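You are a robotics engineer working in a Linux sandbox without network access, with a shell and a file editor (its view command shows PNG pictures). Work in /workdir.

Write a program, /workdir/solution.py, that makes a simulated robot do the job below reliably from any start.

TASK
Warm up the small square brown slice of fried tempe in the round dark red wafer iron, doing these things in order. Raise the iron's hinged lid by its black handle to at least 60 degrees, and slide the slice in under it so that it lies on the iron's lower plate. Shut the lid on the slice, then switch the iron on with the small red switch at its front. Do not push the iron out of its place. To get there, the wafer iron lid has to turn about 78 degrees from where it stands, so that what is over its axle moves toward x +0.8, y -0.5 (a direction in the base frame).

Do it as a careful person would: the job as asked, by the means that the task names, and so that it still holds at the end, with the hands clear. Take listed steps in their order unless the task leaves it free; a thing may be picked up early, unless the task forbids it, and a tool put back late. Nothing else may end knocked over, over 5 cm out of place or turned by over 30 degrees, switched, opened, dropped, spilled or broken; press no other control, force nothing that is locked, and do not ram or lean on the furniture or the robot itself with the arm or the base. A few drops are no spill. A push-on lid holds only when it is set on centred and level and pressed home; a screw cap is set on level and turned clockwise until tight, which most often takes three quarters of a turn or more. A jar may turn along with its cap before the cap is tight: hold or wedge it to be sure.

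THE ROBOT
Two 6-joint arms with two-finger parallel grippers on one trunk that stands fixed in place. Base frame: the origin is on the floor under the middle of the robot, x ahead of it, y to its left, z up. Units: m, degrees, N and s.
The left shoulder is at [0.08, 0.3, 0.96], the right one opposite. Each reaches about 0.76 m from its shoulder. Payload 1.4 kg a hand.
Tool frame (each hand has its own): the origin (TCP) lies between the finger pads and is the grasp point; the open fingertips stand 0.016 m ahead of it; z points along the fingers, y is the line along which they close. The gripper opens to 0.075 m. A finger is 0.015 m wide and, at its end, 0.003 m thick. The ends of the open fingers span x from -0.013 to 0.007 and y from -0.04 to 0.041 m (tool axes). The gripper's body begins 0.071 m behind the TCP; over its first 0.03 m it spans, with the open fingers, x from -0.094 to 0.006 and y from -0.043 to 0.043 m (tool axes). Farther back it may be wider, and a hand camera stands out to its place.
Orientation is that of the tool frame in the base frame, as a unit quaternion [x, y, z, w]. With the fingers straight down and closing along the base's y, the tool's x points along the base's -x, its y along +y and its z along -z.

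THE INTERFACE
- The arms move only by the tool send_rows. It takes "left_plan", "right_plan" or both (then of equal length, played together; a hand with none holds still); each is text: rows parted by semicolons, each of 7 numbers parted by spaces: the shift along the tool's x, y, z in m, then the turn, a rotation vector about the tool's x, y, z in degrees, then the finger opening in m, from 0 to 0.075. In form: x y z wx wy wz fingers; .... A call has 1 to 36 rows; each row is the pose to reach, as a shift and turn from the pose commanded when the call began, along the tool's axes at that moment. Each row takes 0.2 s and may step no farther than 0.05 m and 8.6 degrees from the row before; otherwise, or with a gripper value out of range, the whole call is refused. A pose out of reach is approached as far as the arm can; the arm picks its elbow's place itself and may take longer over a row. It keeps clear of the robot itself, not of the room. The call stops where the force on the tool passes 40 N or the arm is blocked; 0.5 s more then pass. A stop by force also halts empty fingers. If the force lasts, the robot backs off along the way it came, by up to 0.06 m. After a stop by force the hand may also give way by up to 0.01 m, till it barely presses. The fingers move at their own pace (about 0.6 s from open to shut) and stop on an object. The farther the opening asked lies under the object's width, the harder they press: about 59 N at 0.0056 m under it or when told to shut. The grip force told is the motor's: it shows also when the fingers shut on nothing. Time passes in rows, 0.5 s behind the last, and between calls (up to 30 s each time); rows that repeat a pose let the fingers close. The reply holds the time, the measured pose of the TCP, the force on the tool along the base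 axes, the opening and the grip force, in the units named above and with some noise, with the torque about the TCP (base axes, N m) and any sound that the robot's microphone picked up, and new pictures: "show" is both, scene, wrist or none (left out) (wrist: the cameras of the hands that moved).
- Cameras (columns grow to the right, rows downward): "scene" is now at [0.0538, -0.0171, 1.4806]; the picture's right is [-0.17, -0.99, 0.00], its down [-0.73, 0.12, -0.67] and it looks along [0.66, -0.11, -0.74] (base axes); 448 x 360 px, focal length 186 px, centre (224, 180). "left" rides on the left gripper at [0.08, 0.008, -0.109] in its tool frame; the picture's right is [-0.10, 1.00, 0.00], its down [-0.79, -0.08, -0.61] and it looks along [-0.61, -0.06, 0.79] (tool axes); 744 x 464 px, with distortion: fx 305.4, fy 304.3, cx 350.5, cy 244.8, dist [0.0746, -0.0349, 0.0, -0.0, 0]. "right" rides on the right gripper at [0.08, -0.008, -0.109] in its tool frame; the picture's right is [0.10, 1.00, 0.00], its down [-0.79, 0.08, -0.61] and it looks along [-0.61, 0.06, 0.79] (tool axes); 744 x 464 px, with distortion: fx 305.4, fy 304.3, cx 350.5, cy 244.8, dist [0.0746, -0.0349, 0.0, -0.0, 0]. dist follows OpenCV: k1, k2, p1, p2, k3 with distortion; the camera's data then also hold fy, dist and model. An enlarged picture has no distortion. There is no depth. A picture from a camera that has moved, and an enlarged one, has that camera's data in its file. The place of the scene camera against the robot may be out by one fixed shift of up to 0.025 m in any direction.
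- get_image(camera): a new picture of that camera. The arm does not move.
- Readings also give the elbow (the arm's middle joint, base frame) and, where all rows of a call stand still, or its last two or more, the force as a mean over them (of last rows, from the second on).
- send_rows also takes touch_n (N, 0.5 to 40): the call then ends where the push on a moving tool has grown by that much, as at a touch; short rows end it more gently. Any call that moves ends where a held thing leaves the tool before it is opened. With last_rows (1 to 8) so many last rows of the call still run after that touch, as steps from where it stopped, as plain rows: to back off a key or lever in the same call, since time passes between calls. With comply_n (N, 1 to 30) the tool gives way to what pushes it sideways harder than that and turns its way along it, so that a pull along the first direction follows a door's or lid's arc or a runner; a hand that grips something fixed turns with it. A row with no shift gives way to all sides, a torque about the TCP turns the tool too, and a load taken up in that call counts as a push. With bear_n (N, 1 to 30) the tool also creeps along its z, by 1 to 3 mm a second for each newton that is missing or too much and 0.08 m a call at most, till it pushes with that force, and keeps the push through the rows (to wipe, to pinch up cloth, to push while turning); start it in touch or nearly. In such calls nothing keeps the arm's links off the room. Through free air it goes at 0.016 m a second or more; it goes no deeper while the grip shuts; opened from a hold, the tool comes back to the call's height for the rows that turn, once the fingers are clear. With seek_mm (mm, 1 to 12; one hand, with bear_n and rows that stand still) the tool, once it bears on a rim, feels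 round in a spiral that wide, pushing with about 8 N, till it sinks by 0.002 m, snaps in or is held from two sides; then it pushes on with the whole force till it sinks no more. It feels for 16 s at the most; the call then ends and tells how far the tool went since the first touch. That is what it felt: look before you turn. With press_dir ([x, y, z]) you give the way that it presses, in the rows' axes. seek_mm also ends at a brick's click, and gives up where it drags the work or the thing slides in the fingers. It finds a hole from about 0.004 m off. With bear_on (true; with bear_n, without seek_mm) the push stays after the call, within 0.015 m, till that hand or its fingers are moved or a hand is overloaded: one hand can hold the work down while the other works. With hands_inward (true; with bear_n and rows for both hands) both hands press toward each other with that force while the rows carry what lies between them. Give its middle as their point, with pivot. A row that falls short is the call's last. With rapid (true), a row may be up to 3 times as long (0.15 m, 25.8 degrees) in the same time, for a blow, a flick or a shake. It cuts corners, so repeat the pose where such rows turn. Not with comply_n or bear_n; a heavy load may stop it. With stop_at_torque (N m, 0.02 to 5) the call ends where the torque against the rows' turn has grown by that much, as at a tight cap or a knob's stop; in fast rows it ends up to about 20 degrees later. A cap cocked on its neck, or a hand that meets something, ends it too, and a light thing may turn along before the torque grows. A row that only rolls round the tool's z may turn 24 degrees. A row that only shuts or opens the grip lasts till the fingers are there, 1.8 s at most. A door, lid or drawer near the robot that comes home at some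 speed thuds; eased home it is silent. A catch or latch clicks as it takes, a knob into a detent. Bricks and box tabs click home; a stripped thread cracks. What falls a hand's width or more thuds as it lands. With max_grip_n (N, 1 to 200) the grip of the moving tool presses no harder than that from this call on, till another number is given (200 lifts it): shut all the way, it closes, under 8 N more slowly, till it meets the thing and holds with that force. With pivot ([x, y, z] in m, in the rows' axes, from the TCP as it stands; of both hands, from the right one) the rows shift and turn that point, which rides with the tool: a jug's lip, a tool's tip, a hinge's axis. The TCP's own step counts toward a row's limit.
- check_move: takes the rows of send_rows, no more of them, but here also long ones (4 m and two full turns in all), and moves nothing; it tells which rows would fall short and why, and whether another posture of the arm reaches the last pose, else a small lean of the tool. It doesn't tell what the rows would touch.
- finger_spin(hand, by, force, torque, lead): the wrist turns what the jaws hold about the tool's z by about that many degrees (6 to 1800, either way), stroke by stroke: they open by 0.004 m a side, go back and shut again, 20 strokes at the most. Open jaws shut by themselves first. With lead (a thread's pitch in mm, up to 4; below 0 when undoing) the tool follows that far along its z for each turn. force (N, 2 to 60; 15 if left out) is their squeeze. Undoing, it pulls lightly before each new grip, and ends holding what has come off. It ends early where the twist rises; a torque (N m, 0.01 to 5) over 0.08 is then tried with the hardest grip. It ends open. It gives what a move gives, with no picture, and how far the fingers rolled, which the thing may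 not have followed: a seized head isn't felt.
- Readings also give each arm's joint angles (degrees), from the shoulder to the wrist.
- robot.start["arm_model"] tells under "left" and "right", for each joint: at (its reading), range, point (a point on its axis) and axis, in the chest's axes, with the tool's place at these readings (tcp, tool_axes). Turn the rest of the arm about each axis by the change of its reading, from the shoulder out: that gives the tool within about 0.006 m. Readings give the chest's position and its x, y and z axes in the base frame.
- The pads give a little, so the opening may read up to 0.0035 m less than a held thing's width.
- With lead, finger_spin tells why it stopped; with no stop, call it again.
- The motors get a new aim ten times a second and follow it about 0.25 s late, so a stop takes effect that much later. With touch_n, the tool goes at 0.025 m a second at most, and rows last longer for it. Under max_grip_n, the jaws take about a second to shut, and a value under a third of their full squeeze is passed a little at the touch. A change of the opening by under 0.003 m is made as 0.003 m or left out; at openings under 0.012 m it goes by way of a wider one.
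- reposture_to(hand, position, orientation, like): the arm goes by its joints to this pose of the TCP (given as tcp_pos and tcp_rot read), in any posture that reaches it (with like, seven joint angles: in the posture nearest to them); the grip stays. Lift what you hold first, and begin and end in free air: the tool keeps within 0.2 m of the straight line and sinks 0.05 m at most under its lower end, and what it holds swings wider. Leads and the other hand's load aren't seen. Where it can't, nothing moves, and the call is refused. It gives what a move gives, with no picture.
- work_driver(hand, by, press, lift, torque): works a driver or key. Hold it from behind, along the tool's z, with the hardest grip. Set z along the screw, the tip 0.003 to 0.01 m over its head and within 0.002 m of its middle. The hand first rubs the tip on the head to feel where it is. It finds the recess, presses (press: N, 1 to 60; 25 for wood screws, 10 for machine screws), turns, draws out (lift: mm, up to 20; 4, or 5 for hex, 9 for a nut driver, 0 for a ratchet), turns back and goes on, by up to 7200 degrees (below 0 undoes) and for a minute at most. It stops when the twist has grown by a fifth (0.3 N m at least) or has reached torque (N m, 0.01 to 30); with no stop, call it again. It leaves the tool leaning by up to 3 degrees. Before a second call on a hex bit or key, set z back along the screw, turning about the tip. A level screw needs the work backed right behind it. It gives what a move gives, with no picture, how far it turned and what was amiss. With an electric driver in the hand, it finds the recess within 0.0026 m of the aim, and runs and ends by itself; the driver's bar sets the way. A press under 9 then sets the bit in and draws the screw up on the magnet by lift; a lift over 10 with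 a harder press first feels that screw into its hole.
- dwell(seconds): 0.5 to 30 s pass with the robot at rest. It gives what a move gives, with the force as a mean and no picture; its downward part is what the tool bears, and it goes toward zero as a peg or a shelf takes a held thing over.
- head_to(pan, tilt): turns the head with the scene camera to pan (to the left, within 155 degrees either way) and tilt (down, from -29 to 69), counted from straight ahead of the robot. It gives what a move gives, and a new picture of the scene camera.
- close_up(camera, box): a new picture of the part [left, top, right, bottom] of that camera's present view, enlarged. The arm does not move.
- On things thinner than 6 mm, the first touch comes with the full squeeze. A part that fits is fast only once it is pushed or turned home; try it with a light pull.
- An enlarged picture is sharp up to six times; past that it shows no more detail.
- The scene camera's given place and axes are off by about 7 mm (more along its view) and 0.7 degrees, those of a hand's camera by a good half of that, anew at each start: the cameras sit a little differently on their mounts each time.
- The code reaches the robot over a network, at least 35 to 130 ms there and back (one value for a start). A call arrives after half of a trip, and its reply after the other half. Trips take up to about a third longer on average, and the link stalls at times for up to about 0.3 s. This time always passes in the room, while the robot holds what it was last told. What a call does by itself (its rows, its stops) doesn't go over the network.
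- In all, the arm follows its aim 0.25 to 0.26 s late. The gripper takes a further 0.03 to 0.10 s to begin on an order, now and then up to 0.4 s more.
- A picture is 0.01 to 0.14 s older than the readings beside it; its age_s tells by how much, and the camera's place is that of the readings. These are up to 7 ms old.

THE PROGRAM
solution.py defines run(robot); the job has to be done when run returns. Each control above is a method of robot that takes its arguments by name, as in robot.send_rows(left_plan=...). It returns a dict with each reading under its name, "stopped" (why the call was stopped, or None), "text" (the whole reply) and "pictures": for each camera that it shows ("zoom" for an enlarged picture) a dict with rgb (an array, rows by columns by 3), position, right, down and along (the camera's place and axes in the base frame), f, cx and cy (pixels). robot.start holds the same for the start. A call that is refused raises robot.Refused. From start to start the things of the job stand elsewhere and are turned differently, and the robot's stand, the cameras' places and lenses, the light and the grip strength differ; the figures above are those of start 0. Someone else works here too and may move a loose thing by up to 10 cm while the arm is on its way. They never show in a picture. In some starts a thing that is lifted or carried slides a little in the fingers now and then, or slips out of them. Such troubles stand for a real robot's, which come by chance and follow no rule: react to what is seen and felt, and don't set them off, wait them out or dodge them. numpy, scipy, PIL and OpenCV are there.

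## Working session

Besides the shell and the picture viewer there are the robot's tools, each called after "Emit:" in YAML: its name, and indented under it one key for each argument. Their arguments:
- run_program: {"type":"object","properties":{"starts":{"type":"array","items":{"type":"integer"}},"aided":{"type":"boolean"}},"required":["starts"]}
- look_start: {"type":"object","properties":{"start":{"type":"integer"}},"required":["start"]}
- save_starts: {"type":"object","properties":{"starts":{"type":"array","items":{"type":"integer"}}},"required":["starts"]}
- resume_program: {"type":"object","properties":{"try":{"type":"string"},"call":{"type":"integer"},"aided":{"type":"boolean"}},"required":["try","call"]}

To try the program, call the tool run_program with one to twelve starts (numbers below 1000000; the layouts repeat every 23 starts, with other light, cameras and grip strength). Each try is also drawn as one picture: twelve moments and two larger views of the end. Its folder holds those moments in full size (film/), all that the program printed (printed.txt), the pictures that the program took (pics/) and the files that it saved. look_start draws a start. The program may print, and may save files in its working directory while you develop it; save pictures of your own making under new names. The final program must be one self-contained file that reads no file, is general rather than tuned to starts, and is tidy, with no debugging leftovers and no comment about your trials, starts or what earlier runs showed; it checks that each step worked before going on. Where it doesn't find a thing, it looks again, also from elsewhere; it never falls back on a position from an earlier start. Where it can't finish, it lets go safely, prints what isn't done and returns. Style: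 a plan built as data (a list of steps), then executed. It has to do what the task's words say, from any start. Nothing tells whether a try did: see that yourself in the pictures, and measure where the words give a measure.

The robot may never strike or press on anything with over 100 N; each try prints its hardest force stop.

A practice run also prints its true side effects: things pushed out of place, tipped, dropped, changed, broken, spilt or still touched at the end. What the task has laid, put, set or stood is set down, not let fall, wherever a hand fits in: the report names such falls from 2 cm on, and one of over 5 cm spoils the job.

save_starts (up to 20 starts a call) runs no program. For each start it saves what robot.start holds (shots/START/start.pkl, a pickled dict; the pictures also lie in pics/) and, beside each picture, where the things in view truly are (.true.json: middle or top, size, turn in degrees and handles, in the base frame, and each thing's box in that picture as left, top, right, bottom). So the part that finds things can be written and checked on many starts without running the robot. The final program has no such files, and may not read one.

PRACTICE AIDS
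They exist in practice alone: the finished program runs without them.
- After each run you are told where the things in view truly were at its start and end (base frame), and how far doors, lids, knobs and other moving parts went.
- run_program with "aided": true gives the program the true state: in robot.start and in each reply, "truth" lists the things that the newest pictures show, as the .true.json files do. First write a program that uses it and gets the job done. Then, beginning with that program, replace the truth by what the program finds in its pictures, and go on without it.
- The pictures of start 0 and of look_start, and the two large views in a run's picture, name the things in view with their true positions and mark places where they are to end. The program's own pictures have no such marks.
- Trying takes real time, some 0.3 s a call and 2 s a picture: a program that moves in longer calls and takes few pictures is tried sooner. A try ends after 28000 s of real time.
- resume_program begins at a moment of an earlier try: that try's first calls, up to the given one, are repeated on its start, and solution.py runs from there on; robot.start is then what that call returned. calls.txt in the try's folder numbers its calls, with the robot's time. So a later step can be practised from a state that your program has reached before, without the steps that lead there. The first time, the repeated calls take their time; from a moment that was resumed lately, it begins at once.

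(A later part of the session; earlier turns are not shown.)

View /workdir/viz/a.png

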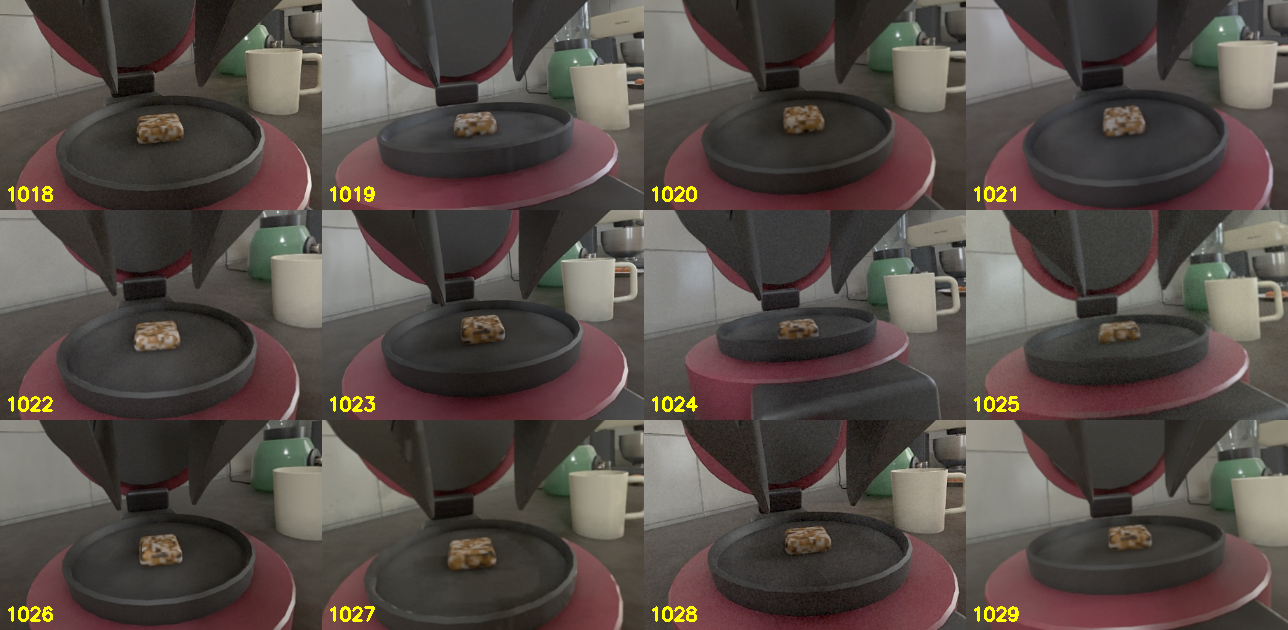

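```bash
cd /workdir && cmp solution.py dev/sol_v030.py && echo "identical to tested build" && python3 -m py_compile solution.py && wc -l solution.py && grep -nE "open\(|truth|pickle|imwrite|\.save\(|debug|DEBUG" solution.py; cat solution.py
```

```text
identical to tested build
1188 solution.py
921:    def lid_is_open(self):
"""Warm a slice of tempe in a wafer iron.

The right hand takes the lid's handle from the side and swings it; the left hand
carries the slice and presses the switch.  The arms' readings are some degrees off,
so before each contact the hand's own camera fits a model of the iron (or of the
slice) to its picture, and the hand is steered in the frame that it saw.

Iron frame: origin on the counter under the plate's middle, x from the handle to
the hinge, y along the hinge to the left, z up.  Poses are 4 x 4 matrices; lengths
are in metres and angles in degrees.
"""
from collections import namedtuple

import cv2
import numpy as np
from numpy.linalg import inv, norm
from scipy.ndimage import map_coordinates
from scipy.optimize import least_squares
from scipy.spatial import ConvexHull, QhullError
from scipy.spatial.transform import Rotation


class Failed(Exception):
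    """A step could not be done as it was tried."""


# ------------------------------------------------------------------ geometry

def pose(rotation=np.eye(3), position=(0, 0, 0)):
    matrix = np.eye(4)
    matrix[:3, :3], matrix[:3, 3] = rotation, position
    return matrix


def shift(x=0.0, y=0.0, z=0.0):
    return pose(position=(x, y, z))


def turn(axis, degrees):
    return pose(Rotation.from_euler(axis, degrees, degrees=True).as_matrix())


def twist(x, about):
    """A shift x[:3] and a turn x[3:6] (radians) about a point."""
    rotation = Rotation.from_rotvec(x[3:6]).as_matrix()
    return pose(rotation, x[:3] + about - rotation @ about)


def apply(matrix, points):
    return np.asarray(points) @ matrix[:3, :3].T + matrix[:3, 3]


def unit(vectors):
    return vectors / (norm(vectors, axis=-1, keepdims=True) + 1e-12)


def bearing(vector):
    return np.degrees(np.arctan2(vector[1], vector[0]))


def wrap(angle, period=360.0):
    return (angle + period / 2) % period - period / 2


def tool_pose(position, heading, pitch, roll=0.0, point=(0, 0, 0)):
    """The tool with its `point` at `position` and its fingers `pitch` under level."""
    facing = turn("z", heading) @ turn("y", 90 + pitch) @ turn("z", roll)
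    return shift(*position) @ facing @ shift(*-np.asarray(point))


def distance(first, second):
    return norm((first - second)[:3, 3])


def route(poses, step, degrees=7.0):
    """The poses after the first, with more put in between so that no step is longer than told."""
    path = []
    for start, end in zip(poses, poses[1:]):
        rotation = Rotation.from_matrix(start[:3, :3].T @ end[:3, :3]).as_rotvec()
        way = end[:3, 3] - start[:3, 3]
        count = max(1, int(np.ceil(max(norm(way) / step, np.degrees(norm(rotation)) / degrees))))
        path += [pose(start[:3, :3] @ Rotation.from_rotvec(rotation * t).as_matrix(), start[:3, 3] + way * t)
                 for t in np.arange(1, count + 1) / count]
    return path


# -------------------------------------------------------------------- shapes

RED, DARK, UNKNOWN = 1, 0, -1
COMPASS = np.array([(np.cos(a), np.sin(a)) for a in np.linspace(0, 2 * np.pi, 48, endpoint=False)])
Part = namedtuple("Part", "corners faces colour spacing")


def part(corners, colour, spacing=0.004):
    """A convex solid; `spacing` is the distance between samples of its outline."""
    faces = ConvexHull(corners).equations
    faces = faces[np.unique(faces.round(4), axis=0, return_index=True)[1]]
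    return Part(np.asarray(corners), faces, colour, spacing)


def moved(solid, matrix):
    return solid._replace(corners=apply(matrix, solid.corners), faces=solid.faces @ inv(matrix))


def drum(*rings):
    """Corners of a round body through the given (radius, height) rings."""
    return np.vstack([np.c_[radius * COMPASS, np.full(len(COMPASS), z)] for radius, z in rings])


def block(low, high, rounding=0.0):
    """Corners of a box with rounded edges."""
    low, high = np.array(low), np.array(high)
    signs = np.array([(i, j, k) for i in (-1, 1) for j in (-1, 1) for k in (-1, 1)])
    bulge = unit(np.argwhere(np.ones((2, 2, 2)))[1:].astype(float))
    core = (low + high) / 2 + signs * ((high - low) / 2 - rounding)
    return np.unique((core[:, None] + rounding * signs[:, None] * bulge).reshape(-1, 3), axis=0)


IRON_RADIUS = 0.104
PLATE_HEIGHT, PLATE_RADIUS, LID_TOP = 0.057, 0.074, 0.0964
HINGE = np.array([0.112, 0.0, 0.074])
HANDLE_GRIP = np.array([-0.139, -0.010, 0.087])
SWITCH_AXLE = np.array([-0.1295, 0.020, 0.030])
SWITCH_TOUCH = np.array([-0.135, 0.020, 0.0385])
SWITCH_TILT = 12.0

BASE = [part(drum((0.100, 0.0057), (IRON_RADIUS, 0.046), (0.1015, 0.050)), RED),
        part(drum((0.078, 0.050), (0.078, 0.0675)), DARK),
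        part(block((-0.126, -0.050, 0.010), (-0.090, 0.050, 0.048), 0.005), DARK, 0.002),
        part(block((0.092, -0.040, 0.020), (0.130, 0.040, 0.070)), UNKNOWN)]
LID = [part(drum((0.1017, 0.074), (0.085, LID_TOP)), RED),
       part(drum((0.0813, 0.0668), (0.0813, 0.074)), DARK),
       part(block((-0.156, -0.030, 0.080), (-0.095, 0.030, 0.0936), 0.004), DARK, 0.002),
       part(block((-0.110, -0.034, 0.073), (-0.090, 0.034, 0.084)), UNKNOWN),
       part(block((0.098, -0.032, 0.066), (0.124, 0.032, 0.100)), UNKNOWN)]
ROCKER = part(block((-0.006, -0.0078, -0.0113), (0.002, 0.0078, 0.0113), 0.0015), RED, 0.0013)

SLICE_SIZE = np.array([0.037, 0.034, 0.012])
HALF_THICKNESS = SLICE_SIZE[2] / 2
SLICE = block(-SLICE_SIZE / 2, SLICE_SIZE / 2, 0.004)

# Tool frame: a fingertip's outline as the hand's camera sees it (y from the pad).
FINGERTIP = np.array([(-0.0245, 0, -0.006), (-0.0059, 0, 0.016), (0.0051, 0, 0.016),
                      (0.0051, 0.0028, 0.016), (0.006, 0.0077, -0.015)])
TIP_CORNER, TIP_MIDDLE = (0.005, 0, 0.016), (0, 0, 0.016)


def lid_pose(angle):
    return shift(*HINGE) @ turn("y", angle) @ shift(*-HINGE)


def rocker(tilt):
    return moved(ROCKER, shift(*SWITCH_AXLE) @ turn("y", tilt))


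def iron_parts(lid):
    """The solids of the iron while it is switched off; the lid's come first."""
    return [moved(solid, lid_pose(lid)) for solid in LID] + BASE + [rocker(-SWITCH_TILT)]


def hand_parts(opening):
    """Solids that enclose the fingers and the gripper's body, in the tool frame."""
    profile = ((0.008, 0.019, 0.005), (-0.010, 0.019, 0.005), (0.009, -0.065, 0.018),
               (-0.098, -0.058, 0.014), (-0.098, -0.075, 0.014))
    fingers = [[(x, side * (opening / 2 + y), z) for x, z, thick in profile for y in (-0.002, thick)]
               for side in (-1, 1)]
    body = block((-0.098, -0.048, -0.120), (0.009, 0.048, -0.055))
    return [part(corners, UNKNOWN) for corners in fingers + [body]]


def cast(solids, eye, rays):
    """For each ray, the index of the first solid that it meets (or -1), and how far."""
    nearest, which = np.full(len(rays), np.inf), np.full(len(rays), -1)
    for index, solid in enumerate(solids):
        middle = solid.corners.mean(0)
        near = np.flatnonzero(norm(np.cross(unit(rays), middle - eye), axis=1)
                              < norm(solid.corners - middle, axis=1).max())
        slope = rays[near] @ solid.faces[:, :3].T
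        reach = -(solid.faces @ np.r_[eye, 1]) / np.where(np.abs(slope) < 1e-12, 1e-12, slope)
        enter = np.where(slope < 0, reach, 0).max(1)
        hit = (enter < np.where(slope >= 0, reach, np.inf).min(1)) & (enter < nearest[near])
        nearest[near[hit]], which[near[hit]] = enter[hit], index
    return which, nearest


def outline(solid, eye):
    """Points on a solid's outline as seen from `eye`, and the outward directions there."""
    rays = solid.corners - eye
    ahead = unit(rays.mean(0))
    across = np.linalg.svd(ahead[None])[2][1:]
    ring = solid.corners[ConvexHull(rays @ across.T / np.maximum(rays @ ahead, 1e-3)[:, None]).vertices]
    sides = np.roll(ring, -1, axis=0) - ring
    length = np.r_[0, np.cumsum(norm(sides, axis=1))]
    along = np.arange(solid.spacing / 2, length[-1], solid.spacing)
    side = np.searchsorted(length, along) - 1
    points = ring[side] + unit(sides[side]) * (along - length[side])[:, None]
    outward = unit(np.cross(points - eye, sides[side]))
    return points, -outward * np.sign(outward @ ahead)[:, None], unit(sides[side])


def clearance(tool, opening, solids):
    """The least distance of the hand and its camera from the solids."""
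    lens = block((0.066, -0.022, -0.128), (0.100, 0.022, -0.100))
    clouds = [solid.corners for solid in hand_parts(opening)] + [lens]
    points = np.vstack([(c[:, None] * t + c[None] * (1 - t)).reshape(-1, 3)
                        for c in clouds for t in (0.25, 0.5)])
    points = np.c_[apply(tool, points), np.ones(len(points))]
    return min((points @ solid.faces.T).max(1).min() for solid in solids)


# -------------------------------------------------------------------- vision

class View:
    """A picture with its camera; `hidden` are solids known to stand before the lens."""

    def __init__(self, picture, offset=(0, 0, 0), hidden=()):
        self.rgb = cv2.GaussianBlur(picture["rgb"].astype(np.float32), (0, 0), 0.9)
        self.size = np.array(self.rgb.shape[1::-1])
        u, _, vt = np.linalg.svd(np.array([picture[k] for k in ("right", "down", "along")]).T)
        self.axes = u @ vt
        self.eye = np.asarray(picture["position"]) + offset
        self.focal = np.array([picture["f"], picture.get("fy", picture["f"])])
        self.centre = np.array([picture["cx"], picture["cy"]]) - 0.5
        self.bend = picture.get("dist", (0, 0))[:2]
        self.hidden = list(hidden)
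        self.light = self.rgb.sum(2)
        self.red = self.rgb[..., 0] + self.rgb[..., 2] - 2 * self.rgb[..., 1]

    def _stretch(self, flat):
        r2 = np.minimum((flat * flat).sum(-1, keepdims=True), 2.3)
        return 1 + self.bend[0] * r2 + self.bend[1] * r2 * r2

    def project(self, points):
        local = (np.asarray(points) - self.eye) @ self.axes
        flat = local[..., :2] / np.maximum(local[..., 2:], 1e-4)
        return flat * self._stretch(flat) * self.focal + self.centre

    def rays(self, pixels):
        flat = bent = (np.atleast_2d(pixels) - self.centre) / self.focal
        for _ in range(4):
            flat = bent / self._stretch(flat)
        return unit(np.c_[flat, np.ones(len(flat))]) @ self.axes.T

    def inside(self, pixels, margin=4):
        return ((pixels >= margin) & (pixels < self.size - 1 - margin)).all(-1)

    def red_mask(self):
        """From -1 (not the iron's red) to 1 (surely)."""
        return np.clip((self.red / (self.light + 30) - 0.2) / 0.08, -1, 1)

    def box_round(self, point, radius):
        """The box for a close-up that shows `radius` all round a point."""
        half = radius * self.focal[0] / norm(point - self.eye) * self.size / self.size[1]
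        half = np.clip(half, self.size / 12, self.size / 2 - 1)
        middle = np.clip(self.project(point), half, self.size - half)
        return [int(round(v)) for v in (*(middle - half), *(middle + half))]


def sample(image, pixels):
    return map_coordinates(image, np.moveaxis(pixels[..., ::-1], -1, 0), order=1, mode="nearest")


def peak(values, index):
    """The top of each row's hill near `index`, as a fractional index, and its height."""
    rows, last = np.arange(len(values)), values.shape[1] - 2
    for _ in range(4):
        index = np.clip(index, 1, last)
        near = np.stack([values[rows, index + k] for k in (-1, 0, 1)])
        top = index + np.clip((near[0] - near[2]) / np.minimum(2 * (near[0] - 2 * near[1] + near[2]), -1e-6), -1, 1)
        index = index + near.argmax(0) - 1
    return top, near[1]


def camera_offset(view, tool, opening):
    """Where a hand's camera truly sits (tool axes), told by the fingertips in its picture."""
    points, ahead, sides = [], [], []
    for side in (-1, 1):
        line = (FINGERTIP + (0, opening / 2, 0)) * (1, side, 1)
        for start, end, count in zip(line, line[1:], (8, 5, 2, 14)):
            points += [start + (end - start) * t for t in (np.arange(count) + 0.5) / count]
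            ahead += [(end - start) * 0.01] * count
            sides += [side] * count
    points = np.array(points)

    def pixels(offset):
        return view.project(apply(tool, points - offset))

    along = unit(pixels(-np.array(ahead)) - pixels(0))
    outward = along[:, ::-1] * (1, -1) * np.array(sides)[:, None]
    shade = np.log(view.light + 30)
    grid = np.mgrid[-0.016:0.0161:0.001, -0.014:0.0141:0.001, -0.021:0.0211:0.003].reshape(3, -1).T
    tried = pixels(grid[:, None])
    rise = sample(shade, tried + 1.5 * outward) - sample(shade, tried - 1.5 * outward)
    offset = grid[np.clip(rise, -0.1, 0.3).sum(1).argmax()]
    for reach in (4, 3, 2):
        steps = np.arange(-reach - 1, reach + 1.1, 0.5)
        profile = sample(view.light, pixels(offset)[:, None] + steps[:, None] * outward[:, None])
        rise = profile[:, 4:] - profile[:, :-4]
        top, height = peak(rise, rise.argmax(1))
        found = pixels(offset) + (steps[2] + top * 0.5)[:, None] * outward
        clear = height > 12
        fit = least_squares(lambda x: np.r_[((pixels(x) - found) * outward).sum(1) * clear, x / 0.01],
                            offset, loss="cauchy", f_scale=0.5, x_scale=0.001)
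        offset = fit.x
    agree = (np.abs(fit.fun[:-3]) < 0.7) & clear
    return offset, agree.reshape(2, -1).mean(1).min()


Sighting = namedtuple("Sighting", "frame lid share count")
NEAR_SEARCH, FAR_SEARCH = (16, 10, 6, 4, 3), (28, 20, 14, 10, 6, 4, 3)


def solids_in(view, frame, lid):
    """All that the view is known to hold, the colour of each, and the eye, in the iron's frame."""
    solids = iron_parts(lid) + [moved(solid, inv(frame)) for solid in view.hidden]
    return solids, np.array([solid.colour for solid in solids] + [DARK]), apply(inv(frame), view.eye)


def red_borders(view, frame, lid):
    """Where the model's red borders on other colours: points, their solids, and the ways out of red."""
    solids, colours, eye = solids_in(view, frame, lid)
    borders = []
    for index, solid in enumerate(solids):
        if solid.colour == UNKNOWN:
            continue
        points, outward, along = outline(solid, eye)
        within, _ = cast(solids, eye, points - 0.0015 * outward - eye)
        beyond, depth = cast(solids, eye, points + 0.0015 * outward - eye)
        pixels = view.project(apply(frame, points))
        keep = (within == index) & (colours[beyond] == 1 - solid.colour) & (depth > 0.985) & view.inside(pixels)
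        normal = unit(view.project(apply(frame, points + 1e-4 * along)) - pixels)[:, ::-1] * (1, -1)
        out = np.sign(((view.project(apply(frame, points + 1e-4 * outward)) - pixels) * normal).sum(1))
        normal *= out[:, None] * (1 if solid.colour == RED else -1)
        borders.append((points[keep], np.full(keep.sum(), index), normal[keep]))
    return [np.concatenate(column) for column in zip(*borders)]


def find_borders(view, pixels, normals, reach):
    """Looks along each normal for where red ends; gives the places and which were found."""
< truncated lines 344-875 >
        arm.note_frame(best.frame, self.frame)
        return best.lid

    def home_in(self, arm, target, see, tolerance, grounded=False, run_up=0.0):
        """Brings the tool to `target()` (iron frame), correcting by eye along the axes that are off.

        A `grounded` tool has a surface under it, so it cannot be too low.  With a `run_up` it comes
        from the iron's front each time, so that the joints' friction always holds it back alike.
        """
        aim = arm.lag @ arm.at(target())
        for _ in range(5):
            see(arm.look(shift(*-run_up * arm.frame[:3, 0]) @ aim, aim, step=0.008))
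            error = (target() - arm.place)[:3, 3]
            error[2] = min(error[2], 0) if grounded else error[2]
            off = np.abs(error) / tolerance
            if (off < 1).all():
                return
            aim = shift(*arm.frame[:3, :3] @ (error * (off >= 1))) @ arm.command
        if (off > 2).any():
            raise Failed(f"the {arm.side} hand does not get to its place")

    # -- the lid

    def handle_pose(self, angle, back=0.0):
        """The right hand's hold on the handle with the lid at `angle`, drawn `back` to the side."""
        heading, pitch = np.interp(angle, (0, 70), (78, 90)), np.interp(angle, (0, 35), (13, 0))
        hold = tool_pose(HANDLE_GRIP, heading, pitch, -90) @ shift(-0.15 * back, 0, -back)
        return self.right.at(lid_pose(angle) @ hold)

    def take_handle(self):
        arm = self.right
        if distance(arm.tool, self.handle_pose(self.lid)) > 0.04:
            self.sight_iron(arm, tool_pose((-0.138, -0.12, 0.162), 80, 50))
            arm.move(shift(z=0.045) @ self.handle_pose(self.lid, 0.065), opening=HANDLE_OPENING, hold=0)
            self.track_iron(arm, arm.look(self.handle_pose(self.lid, 0.055), step=0.02))
            arm.move(self.handle_pose(self.lid), step=0.015)
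        arm.grip(**HANDLE_HOLD)

    def swing(self, end):
        angles = np.linspace(self.lid, end, int(abs(end - self.lid) / 3) + 2)[1:]
        self.right.move(*(self.handle_pose(angle) for angle in angles))
        self.lid = end

    def raise_lid(self):
        """Swings the lid up; the open fingers stay round the handle, so that it cannot fall."""
        self.take_handle()
        self.swing(LID_OPEN)
        self.right.release(HANDLE_OPENING)

    def lid_is_open(self):
        self.watch_iron()
        return self.lid > LID_ENOUGH

    def shut_lid(self):
        """Swings the lid down and eases it over the last degrees by eye, with no push along the fingers."""
        arm = self.right
        if self.lid < LID_SHUT:
            return
        self.take_handle()
        self.swing(min(self.lid, 8.0))
        for _ in range(2):
            seen = self.track_iron(arm, arm.look(), lid_doubt=6)
            self.lid = self.lid if seen is None else seen
            if self.lid < 2:
                break
            drop = min(self.lid + 1, 12)
            slack = arm.command @ shift(z=(inv(arm.command) @ arm.tool)[2, 3])
            arm.move(arm.frame @ lid_pose(-drop) @ inv(arm.frame) @ slack, step=0.004)
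            self.lid = max(self.lid - drop, 0)
        self.clear_right()

    def lid_is_shut(self):
        self.watch_iron()
        return self.lid < LID_SHUT

    # -- the slice

    def outward(self, point):
        """The heading (iron frame) from the left shoulder to a point of the iron's frame."""
        return bearing(point - apply(inv(self.left.iron), self.left.joints.shoulder))

    def over_slice(self, heading, pitch, height=0.0, back=0.0):
        """The hand with its fingertips `height` over the slice's underside, drawn `back`."""
        corner = self.slice + (0, 0, height - HALF_THICKNESS)
        return tool_pose(corner, heading, pitch, point=TIP_CORNER) @ shift(z=-back)

    def choose_grasp(self, yaw):
        """Heading, pitch and opening to take the slice: square to it, in reach and clear of the iron."""
        solids = [solid for solid in iron_parts(self.lid) if solid.corners[:, 2].max() > self.slice[2] + HALF_THICKNESS]
        headings = self.outward(self.slice) + np.arange(-45, 76, 5)
        options = sorted((abs(wrap(heading - yaw, 90)) + 0.25 * abs(heading - headings.mean())
                          + 1.5 * abs(pitch - PICK_PITCH) + 600 * (0.065 - opening), heading, pitch, opening)
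                         for heading in headings for pitch in PICK_PITCH + np.array([0, -4, 10])
                         for opening in (0.065, 0.05))
        for room, short in ((0.004, 0.001), (-0.002, 0.012)):
            for _, heading, pitch, opening in options:
                way = [self.over_slice(heading, pitch, 0.002), self.over_slice(heading, pitch, 0.015, 0.06)]
                if all(clearance(hand, opening, solids) > room and self.left.shortfall(hand) < short for hand in way):
                    return heading, pitch, opening
        raise Failed("the slice lies where the hand cannot take it")

    def sight_slice(self):
        """Finds the slice with the left hand's camera, from one side after another."""
        for aside, pitch in ((-8, 50), (12, 60), (-25, 60)):
            view = self.sight_iron(self.left, self.over_slice(self.outward(self.slice) + aside, pitch, 0.01, 0.13))
            for lying in find_slices(view, self.left.frame, self.slice[2]):
                if norm(lying.middle - self.slice) < 0.15:
                    self.slice = lying.middle
                    return lying
        raise Failed("the left hand does not see the slice")

    def track_slice(self, view):
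        """Refines the slice's place; where its outline blends into the background, it need only be there."""
        lying = fit_slice(view, self.left.frame, self.slice, (0.006, 0.004))
        if lying and lying.misfit < 1.2 and norm(lying.middle - self.slice) < 0.025:
            self.slice = lying.middle
        elif not shows_slice(view, apply(self.left.frame, self.slice)):
            raise Failed("the slice is no longer where it was")

    def tip_slice_flat(self, yaw):
        """Strokes over a slice that stands on its edge, so that it falls flat, away from the robot."""
        arm, heading = self.left, self.outward(self.slice)
        across = turn("z", heading + wrap(yaw + 90 - heading, 180))[:3, 0]
        stroke = [shift(*way * across) @ self.over_slice(heading, PICK_PITCH, height)
                  for way, height in ((-0.035, 0.06), (-0.035, 0.016), (0.02, 0.016), (0.02, 0.08))]
        if min(clearance(hand, 0.0, iron_parts(self.lid)) for hand in stroke) < -0.002:
            raise Failed("the slice stands on its edge against the iron")
        arm.move(*map(arm.at, stroke), opening=0.0, step=0.012, max_grip_n=20)
        arm.release(WIDE)

    def pick_slice(self):
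        arm, lying = self.left, self.sight_slice()
        if lying.on_edge:
            self.tip_slice_flat(lying.yaw)
            raise Failed("the slice stood on its edge and has to be found anew")
        heading, pitch, opening = self.choose_grasp(lying.yaw)
        for height, back in ((0.015, 0.06), (0.012, 0.02)):
            nearer = arm.at(self.over_slice(heading, pitch, height, back))
            self.track_slice(arm.look(nearer, opening=opening, step=0.02))
        self.home_in(arm, lambda: self.over_slice(heading, pitch, 0.002), self.track_slice,
                     (0.007, 0.007, 0.002), grounded=True)
        arm.grip(**SLICE_HOLD)
        self.picked_at, self.slice = arm.command, None
        arm.move(shift(z=0.02) @ arm.command, step=0.01)

    def choose_place(self):
        """The hand's pose with its fingertips on the plate, as near the middle as it reaches."""
        arm, heading = self.left, self.outward(np.zeros(3))
        options = sorted((PICK_PITCH - pitch + 500 * short, short, pitch)
                         for short in np.arange(0, 0.0351, 0.005) for pitch in np.arange(PICK_PITCH, 33, -2))
        for _, short, pitch in options:
            hold = tool_pose(apply(turn("z", heading), (-short, 0, PLATE_HEIGHT)), heading, pitch, point=TIP_CORNER)
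            if arm.shortfall(shift(z=0.02) @ hold) < 0.001:
                break
        return hold

    def set_down(self, hold):
        """Lowers the left hand until its fingertips are at the plate or the slice bears on it."""
        arm = self.left
        arm.move(arm.at(shift(z=0.016) @ hold), step=0.015)
        arm.move(arm.lag @ arm.at(hold), step=0.006)
        height = (arm.place - hold)[2, 3]
        for _ in range(4):
            if height < 0.003:
                break
            arm.move(shift(z=-min(height, 0.008)) @ arm.command, step=0.004)
            before, height = height, (arm.place - hold)[2, 3]
            if before - height < 0.001:
                break
        if height > 0.018:
            raise Failed("the slice does not get down to the plate")

    def place_slice(self):
        """Lifts the slice just over the rim's height, slides it in under the lid and lets go on the plate."""
        arm, hold = self.left, self.choose_place()
        lifted = arm.at(shift(z=max(CARRY_HEIGHT - apply(arm.place, TIP_CORNER)[2], 0)) @ arm.place)
        over_plate = arm.at(shift(*-0.02 * unit(hold[:2, 2]), CARRY_HEIGHT - PLATE_HEIGHT) @ hold)
        if self.track_iron(arm, arm.look(lifted, lifted, over_plate, step=0.02)) is None:
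            raise Failed("the left hand has lost sight of the iron")
        hold = self.choose_place()
        self.set_down(shift(z=0.002) @ hold)
        arm.release(min(arm.gap + 0.022, WIDE))
        view = arm.look(arm.at(shift(z=0.012) @ hold @ shift(z=-0.06)), step=0.015)
        self.track_iron(arm, view)
        lying = fit_slice(view, arm.frame, apply(hold, TIP_CORNER) + (0, 0, HALF_THICKNESS), (0.03, 0.004))
        self.slice = lying.middle if lying else None

    def load_slice(self):
        if not self.left.holding:
            self.find_slice()
            if on_plate(self.slice):
                return
            self.pick_slice()
        self.place_slice()
        self.left.withdraw()

    def slice_is_on_plate(self):
        if self.slice is None or not on_plate(self.slice):
            self.find_slice()
        return on_plate(self.slice)

    # -- the switch

    def push_rocker(self):
        """Pushes a little at a time, no harder than the iron stands; tells whether it clicked.

        The aim rises as the push grows, for the soft wrist would else let the fingertips slide down.
        """
        arm, lag, lead = self.left, self.left.lag, 0.0
        steadied = norm(self.right.place[:2, 3]) < IRON_RADIUS
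        for depth in np.arange(-0.002, 0.03, 0.002):
            arm.move(lag @ arm.at(before_switch(-depth, lead)), step=0.004)
            if "click" in str(arm.reply.get("heard")):
                return True
            astray = apply(arm.place, TIP_MIDDLE) - SWITCH_TOUCH
            push = -arm.force @ arm.frame[:3, 0]
            if (np.abs(astray) > (0.006, 0.009, 0.008)).any() or push > (STEADIED_PUSH if steadied else FREE_PUSH):
                break
            lead = max(depth - astray[0], 0)
        return False

    def switch_on(self):
        """Pushes the rocker's raised half with the shut fingertips of the left hand."""
        arm = self.left

        def see(view):
            if self.track_iron(arm, view) is None:
                raise Failed("the left hand has lost sight of the iron")
            return switch_is_on(view, arm.frame)

        arm.move(arm.at(before_switch(0.075, 0.08)), opening=0.0, max_grip_n=20, hold=0)
        self.sight_iron(arm, before_switch(0.062, 0.032))
        self.switched_on = see(arm.look(arm.at(before_switch(0.035, 0.006)), step=0.015))
        if not self.switched_on:
            self.home_in(arm, lambda: before_switch(0.011), see, (0.004, 0.003, 0.002), run_up=0.022)
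            ready = arm.command
            clicked = self.push_rocker()
            seen = see(arm.look(ready, ready @ shift(z=-0.03), step=0.015))
            self.switched_on = clicked if seen is None else seen
        arm.withdraw()
        self.right.withdraw()

    def steady_iron(self):
        """Bears down and forward on the lid with the right hand, so that the iron stands a harder push."""
        for forward, height, step in ((0, 0.05, 0.035), (0, -0.035, 0.008), (0.015, -0.035, 0.005)):
            point = (-forward, -0.015, LID_TOP + height)
            self.right.move(self.right.at(tool_pose(point, 55, 50, point=TIP_MIDDLE)), step=step)

    def iron_is_on(self):
        return self.switched_on and self.lid_is_shut()

    # -- letting go

    def clear_right(self):
        self.right.release(HANDLE_OPENING)
        self.right.withdraw()

    def clear_left(self):
        """Takes the left hand out of the way; a slice that it holds stays in it."""
        arm = self.left
        if not arm.holding:
            arm.release(max(arm.opening, min(arm.gap + 0.022, WIDE)))
        arm.withdraw()

    def put_slice_back(self):
        arm = self.left
        if arm.holding:
            arm.withdraw()
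            arm.move(shift(z=0.1) @ self.picked_at, hold=0)
            arm.move(self.picked_at, step=0.015)
            arm.release(0.065)


# ---------------------------------------------------------------------- plan

Step = namedtuple("Step", "aim action check recovery tries")

PLAN = [
    Step("find the wafer iron", Job.find_iron, None, [], 1),
    Step("find the slice", Job.find_slice, None, [], 1),
    Step("get the hands ready", Job.ready_hands, None, [], 2),
    Step("raise the lid", Job.raise_lid, Job.lid_is_open, [Job.clear_right, Job.watch_iron], 4),
    Step("lay the slice on the plate", Job.load_slice, Job.slice_is_on_plate, [Job.clear_left, Job.watch_iron], 8),
    Step("shut the lid", Job.shut_lid, Job.lid_is_shut, [Job.clear_right, Job.watch_iron], 3),
    Step("switch the iron on", Job.switch_on, Job.iron_is_on,
         [Job.clear_left, Job.clear_right, Job.watch_iron, Job.steady_iron], 4),
]
LET_GO = [Job.put_slice_back, Job.clear_left, Job.clear_right]


def attempt(job, action):
    """Runs one action or check, and tells whether it went well."""
    try:
        return action(job) is not False
    except (Failed, job.robot.Refused, QhullError, ValueError) as trouble:
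        print(f"  {trouble}")
        return False


def carry_out(job, step):
    for _ in range(step.tries):
        if attempt(job, step.action) and (step.check is None or attempt(job, lambda job: bool(step.check(job)))):
            return True
        for action in step.recovery:
            attempt(job, action)
    return False


def run(robot):
    job = Job(robot)
    for index, step in enumerate(PLAN):
        if not carry_out(job, step):
            for action in LET_GO:
                attempt(job, action)
            print("Not done: " + "; ".join(rest.aim for rest in PLAN[index:]) + ".")
            return
        print(f"Done: {step.aim}.")
```

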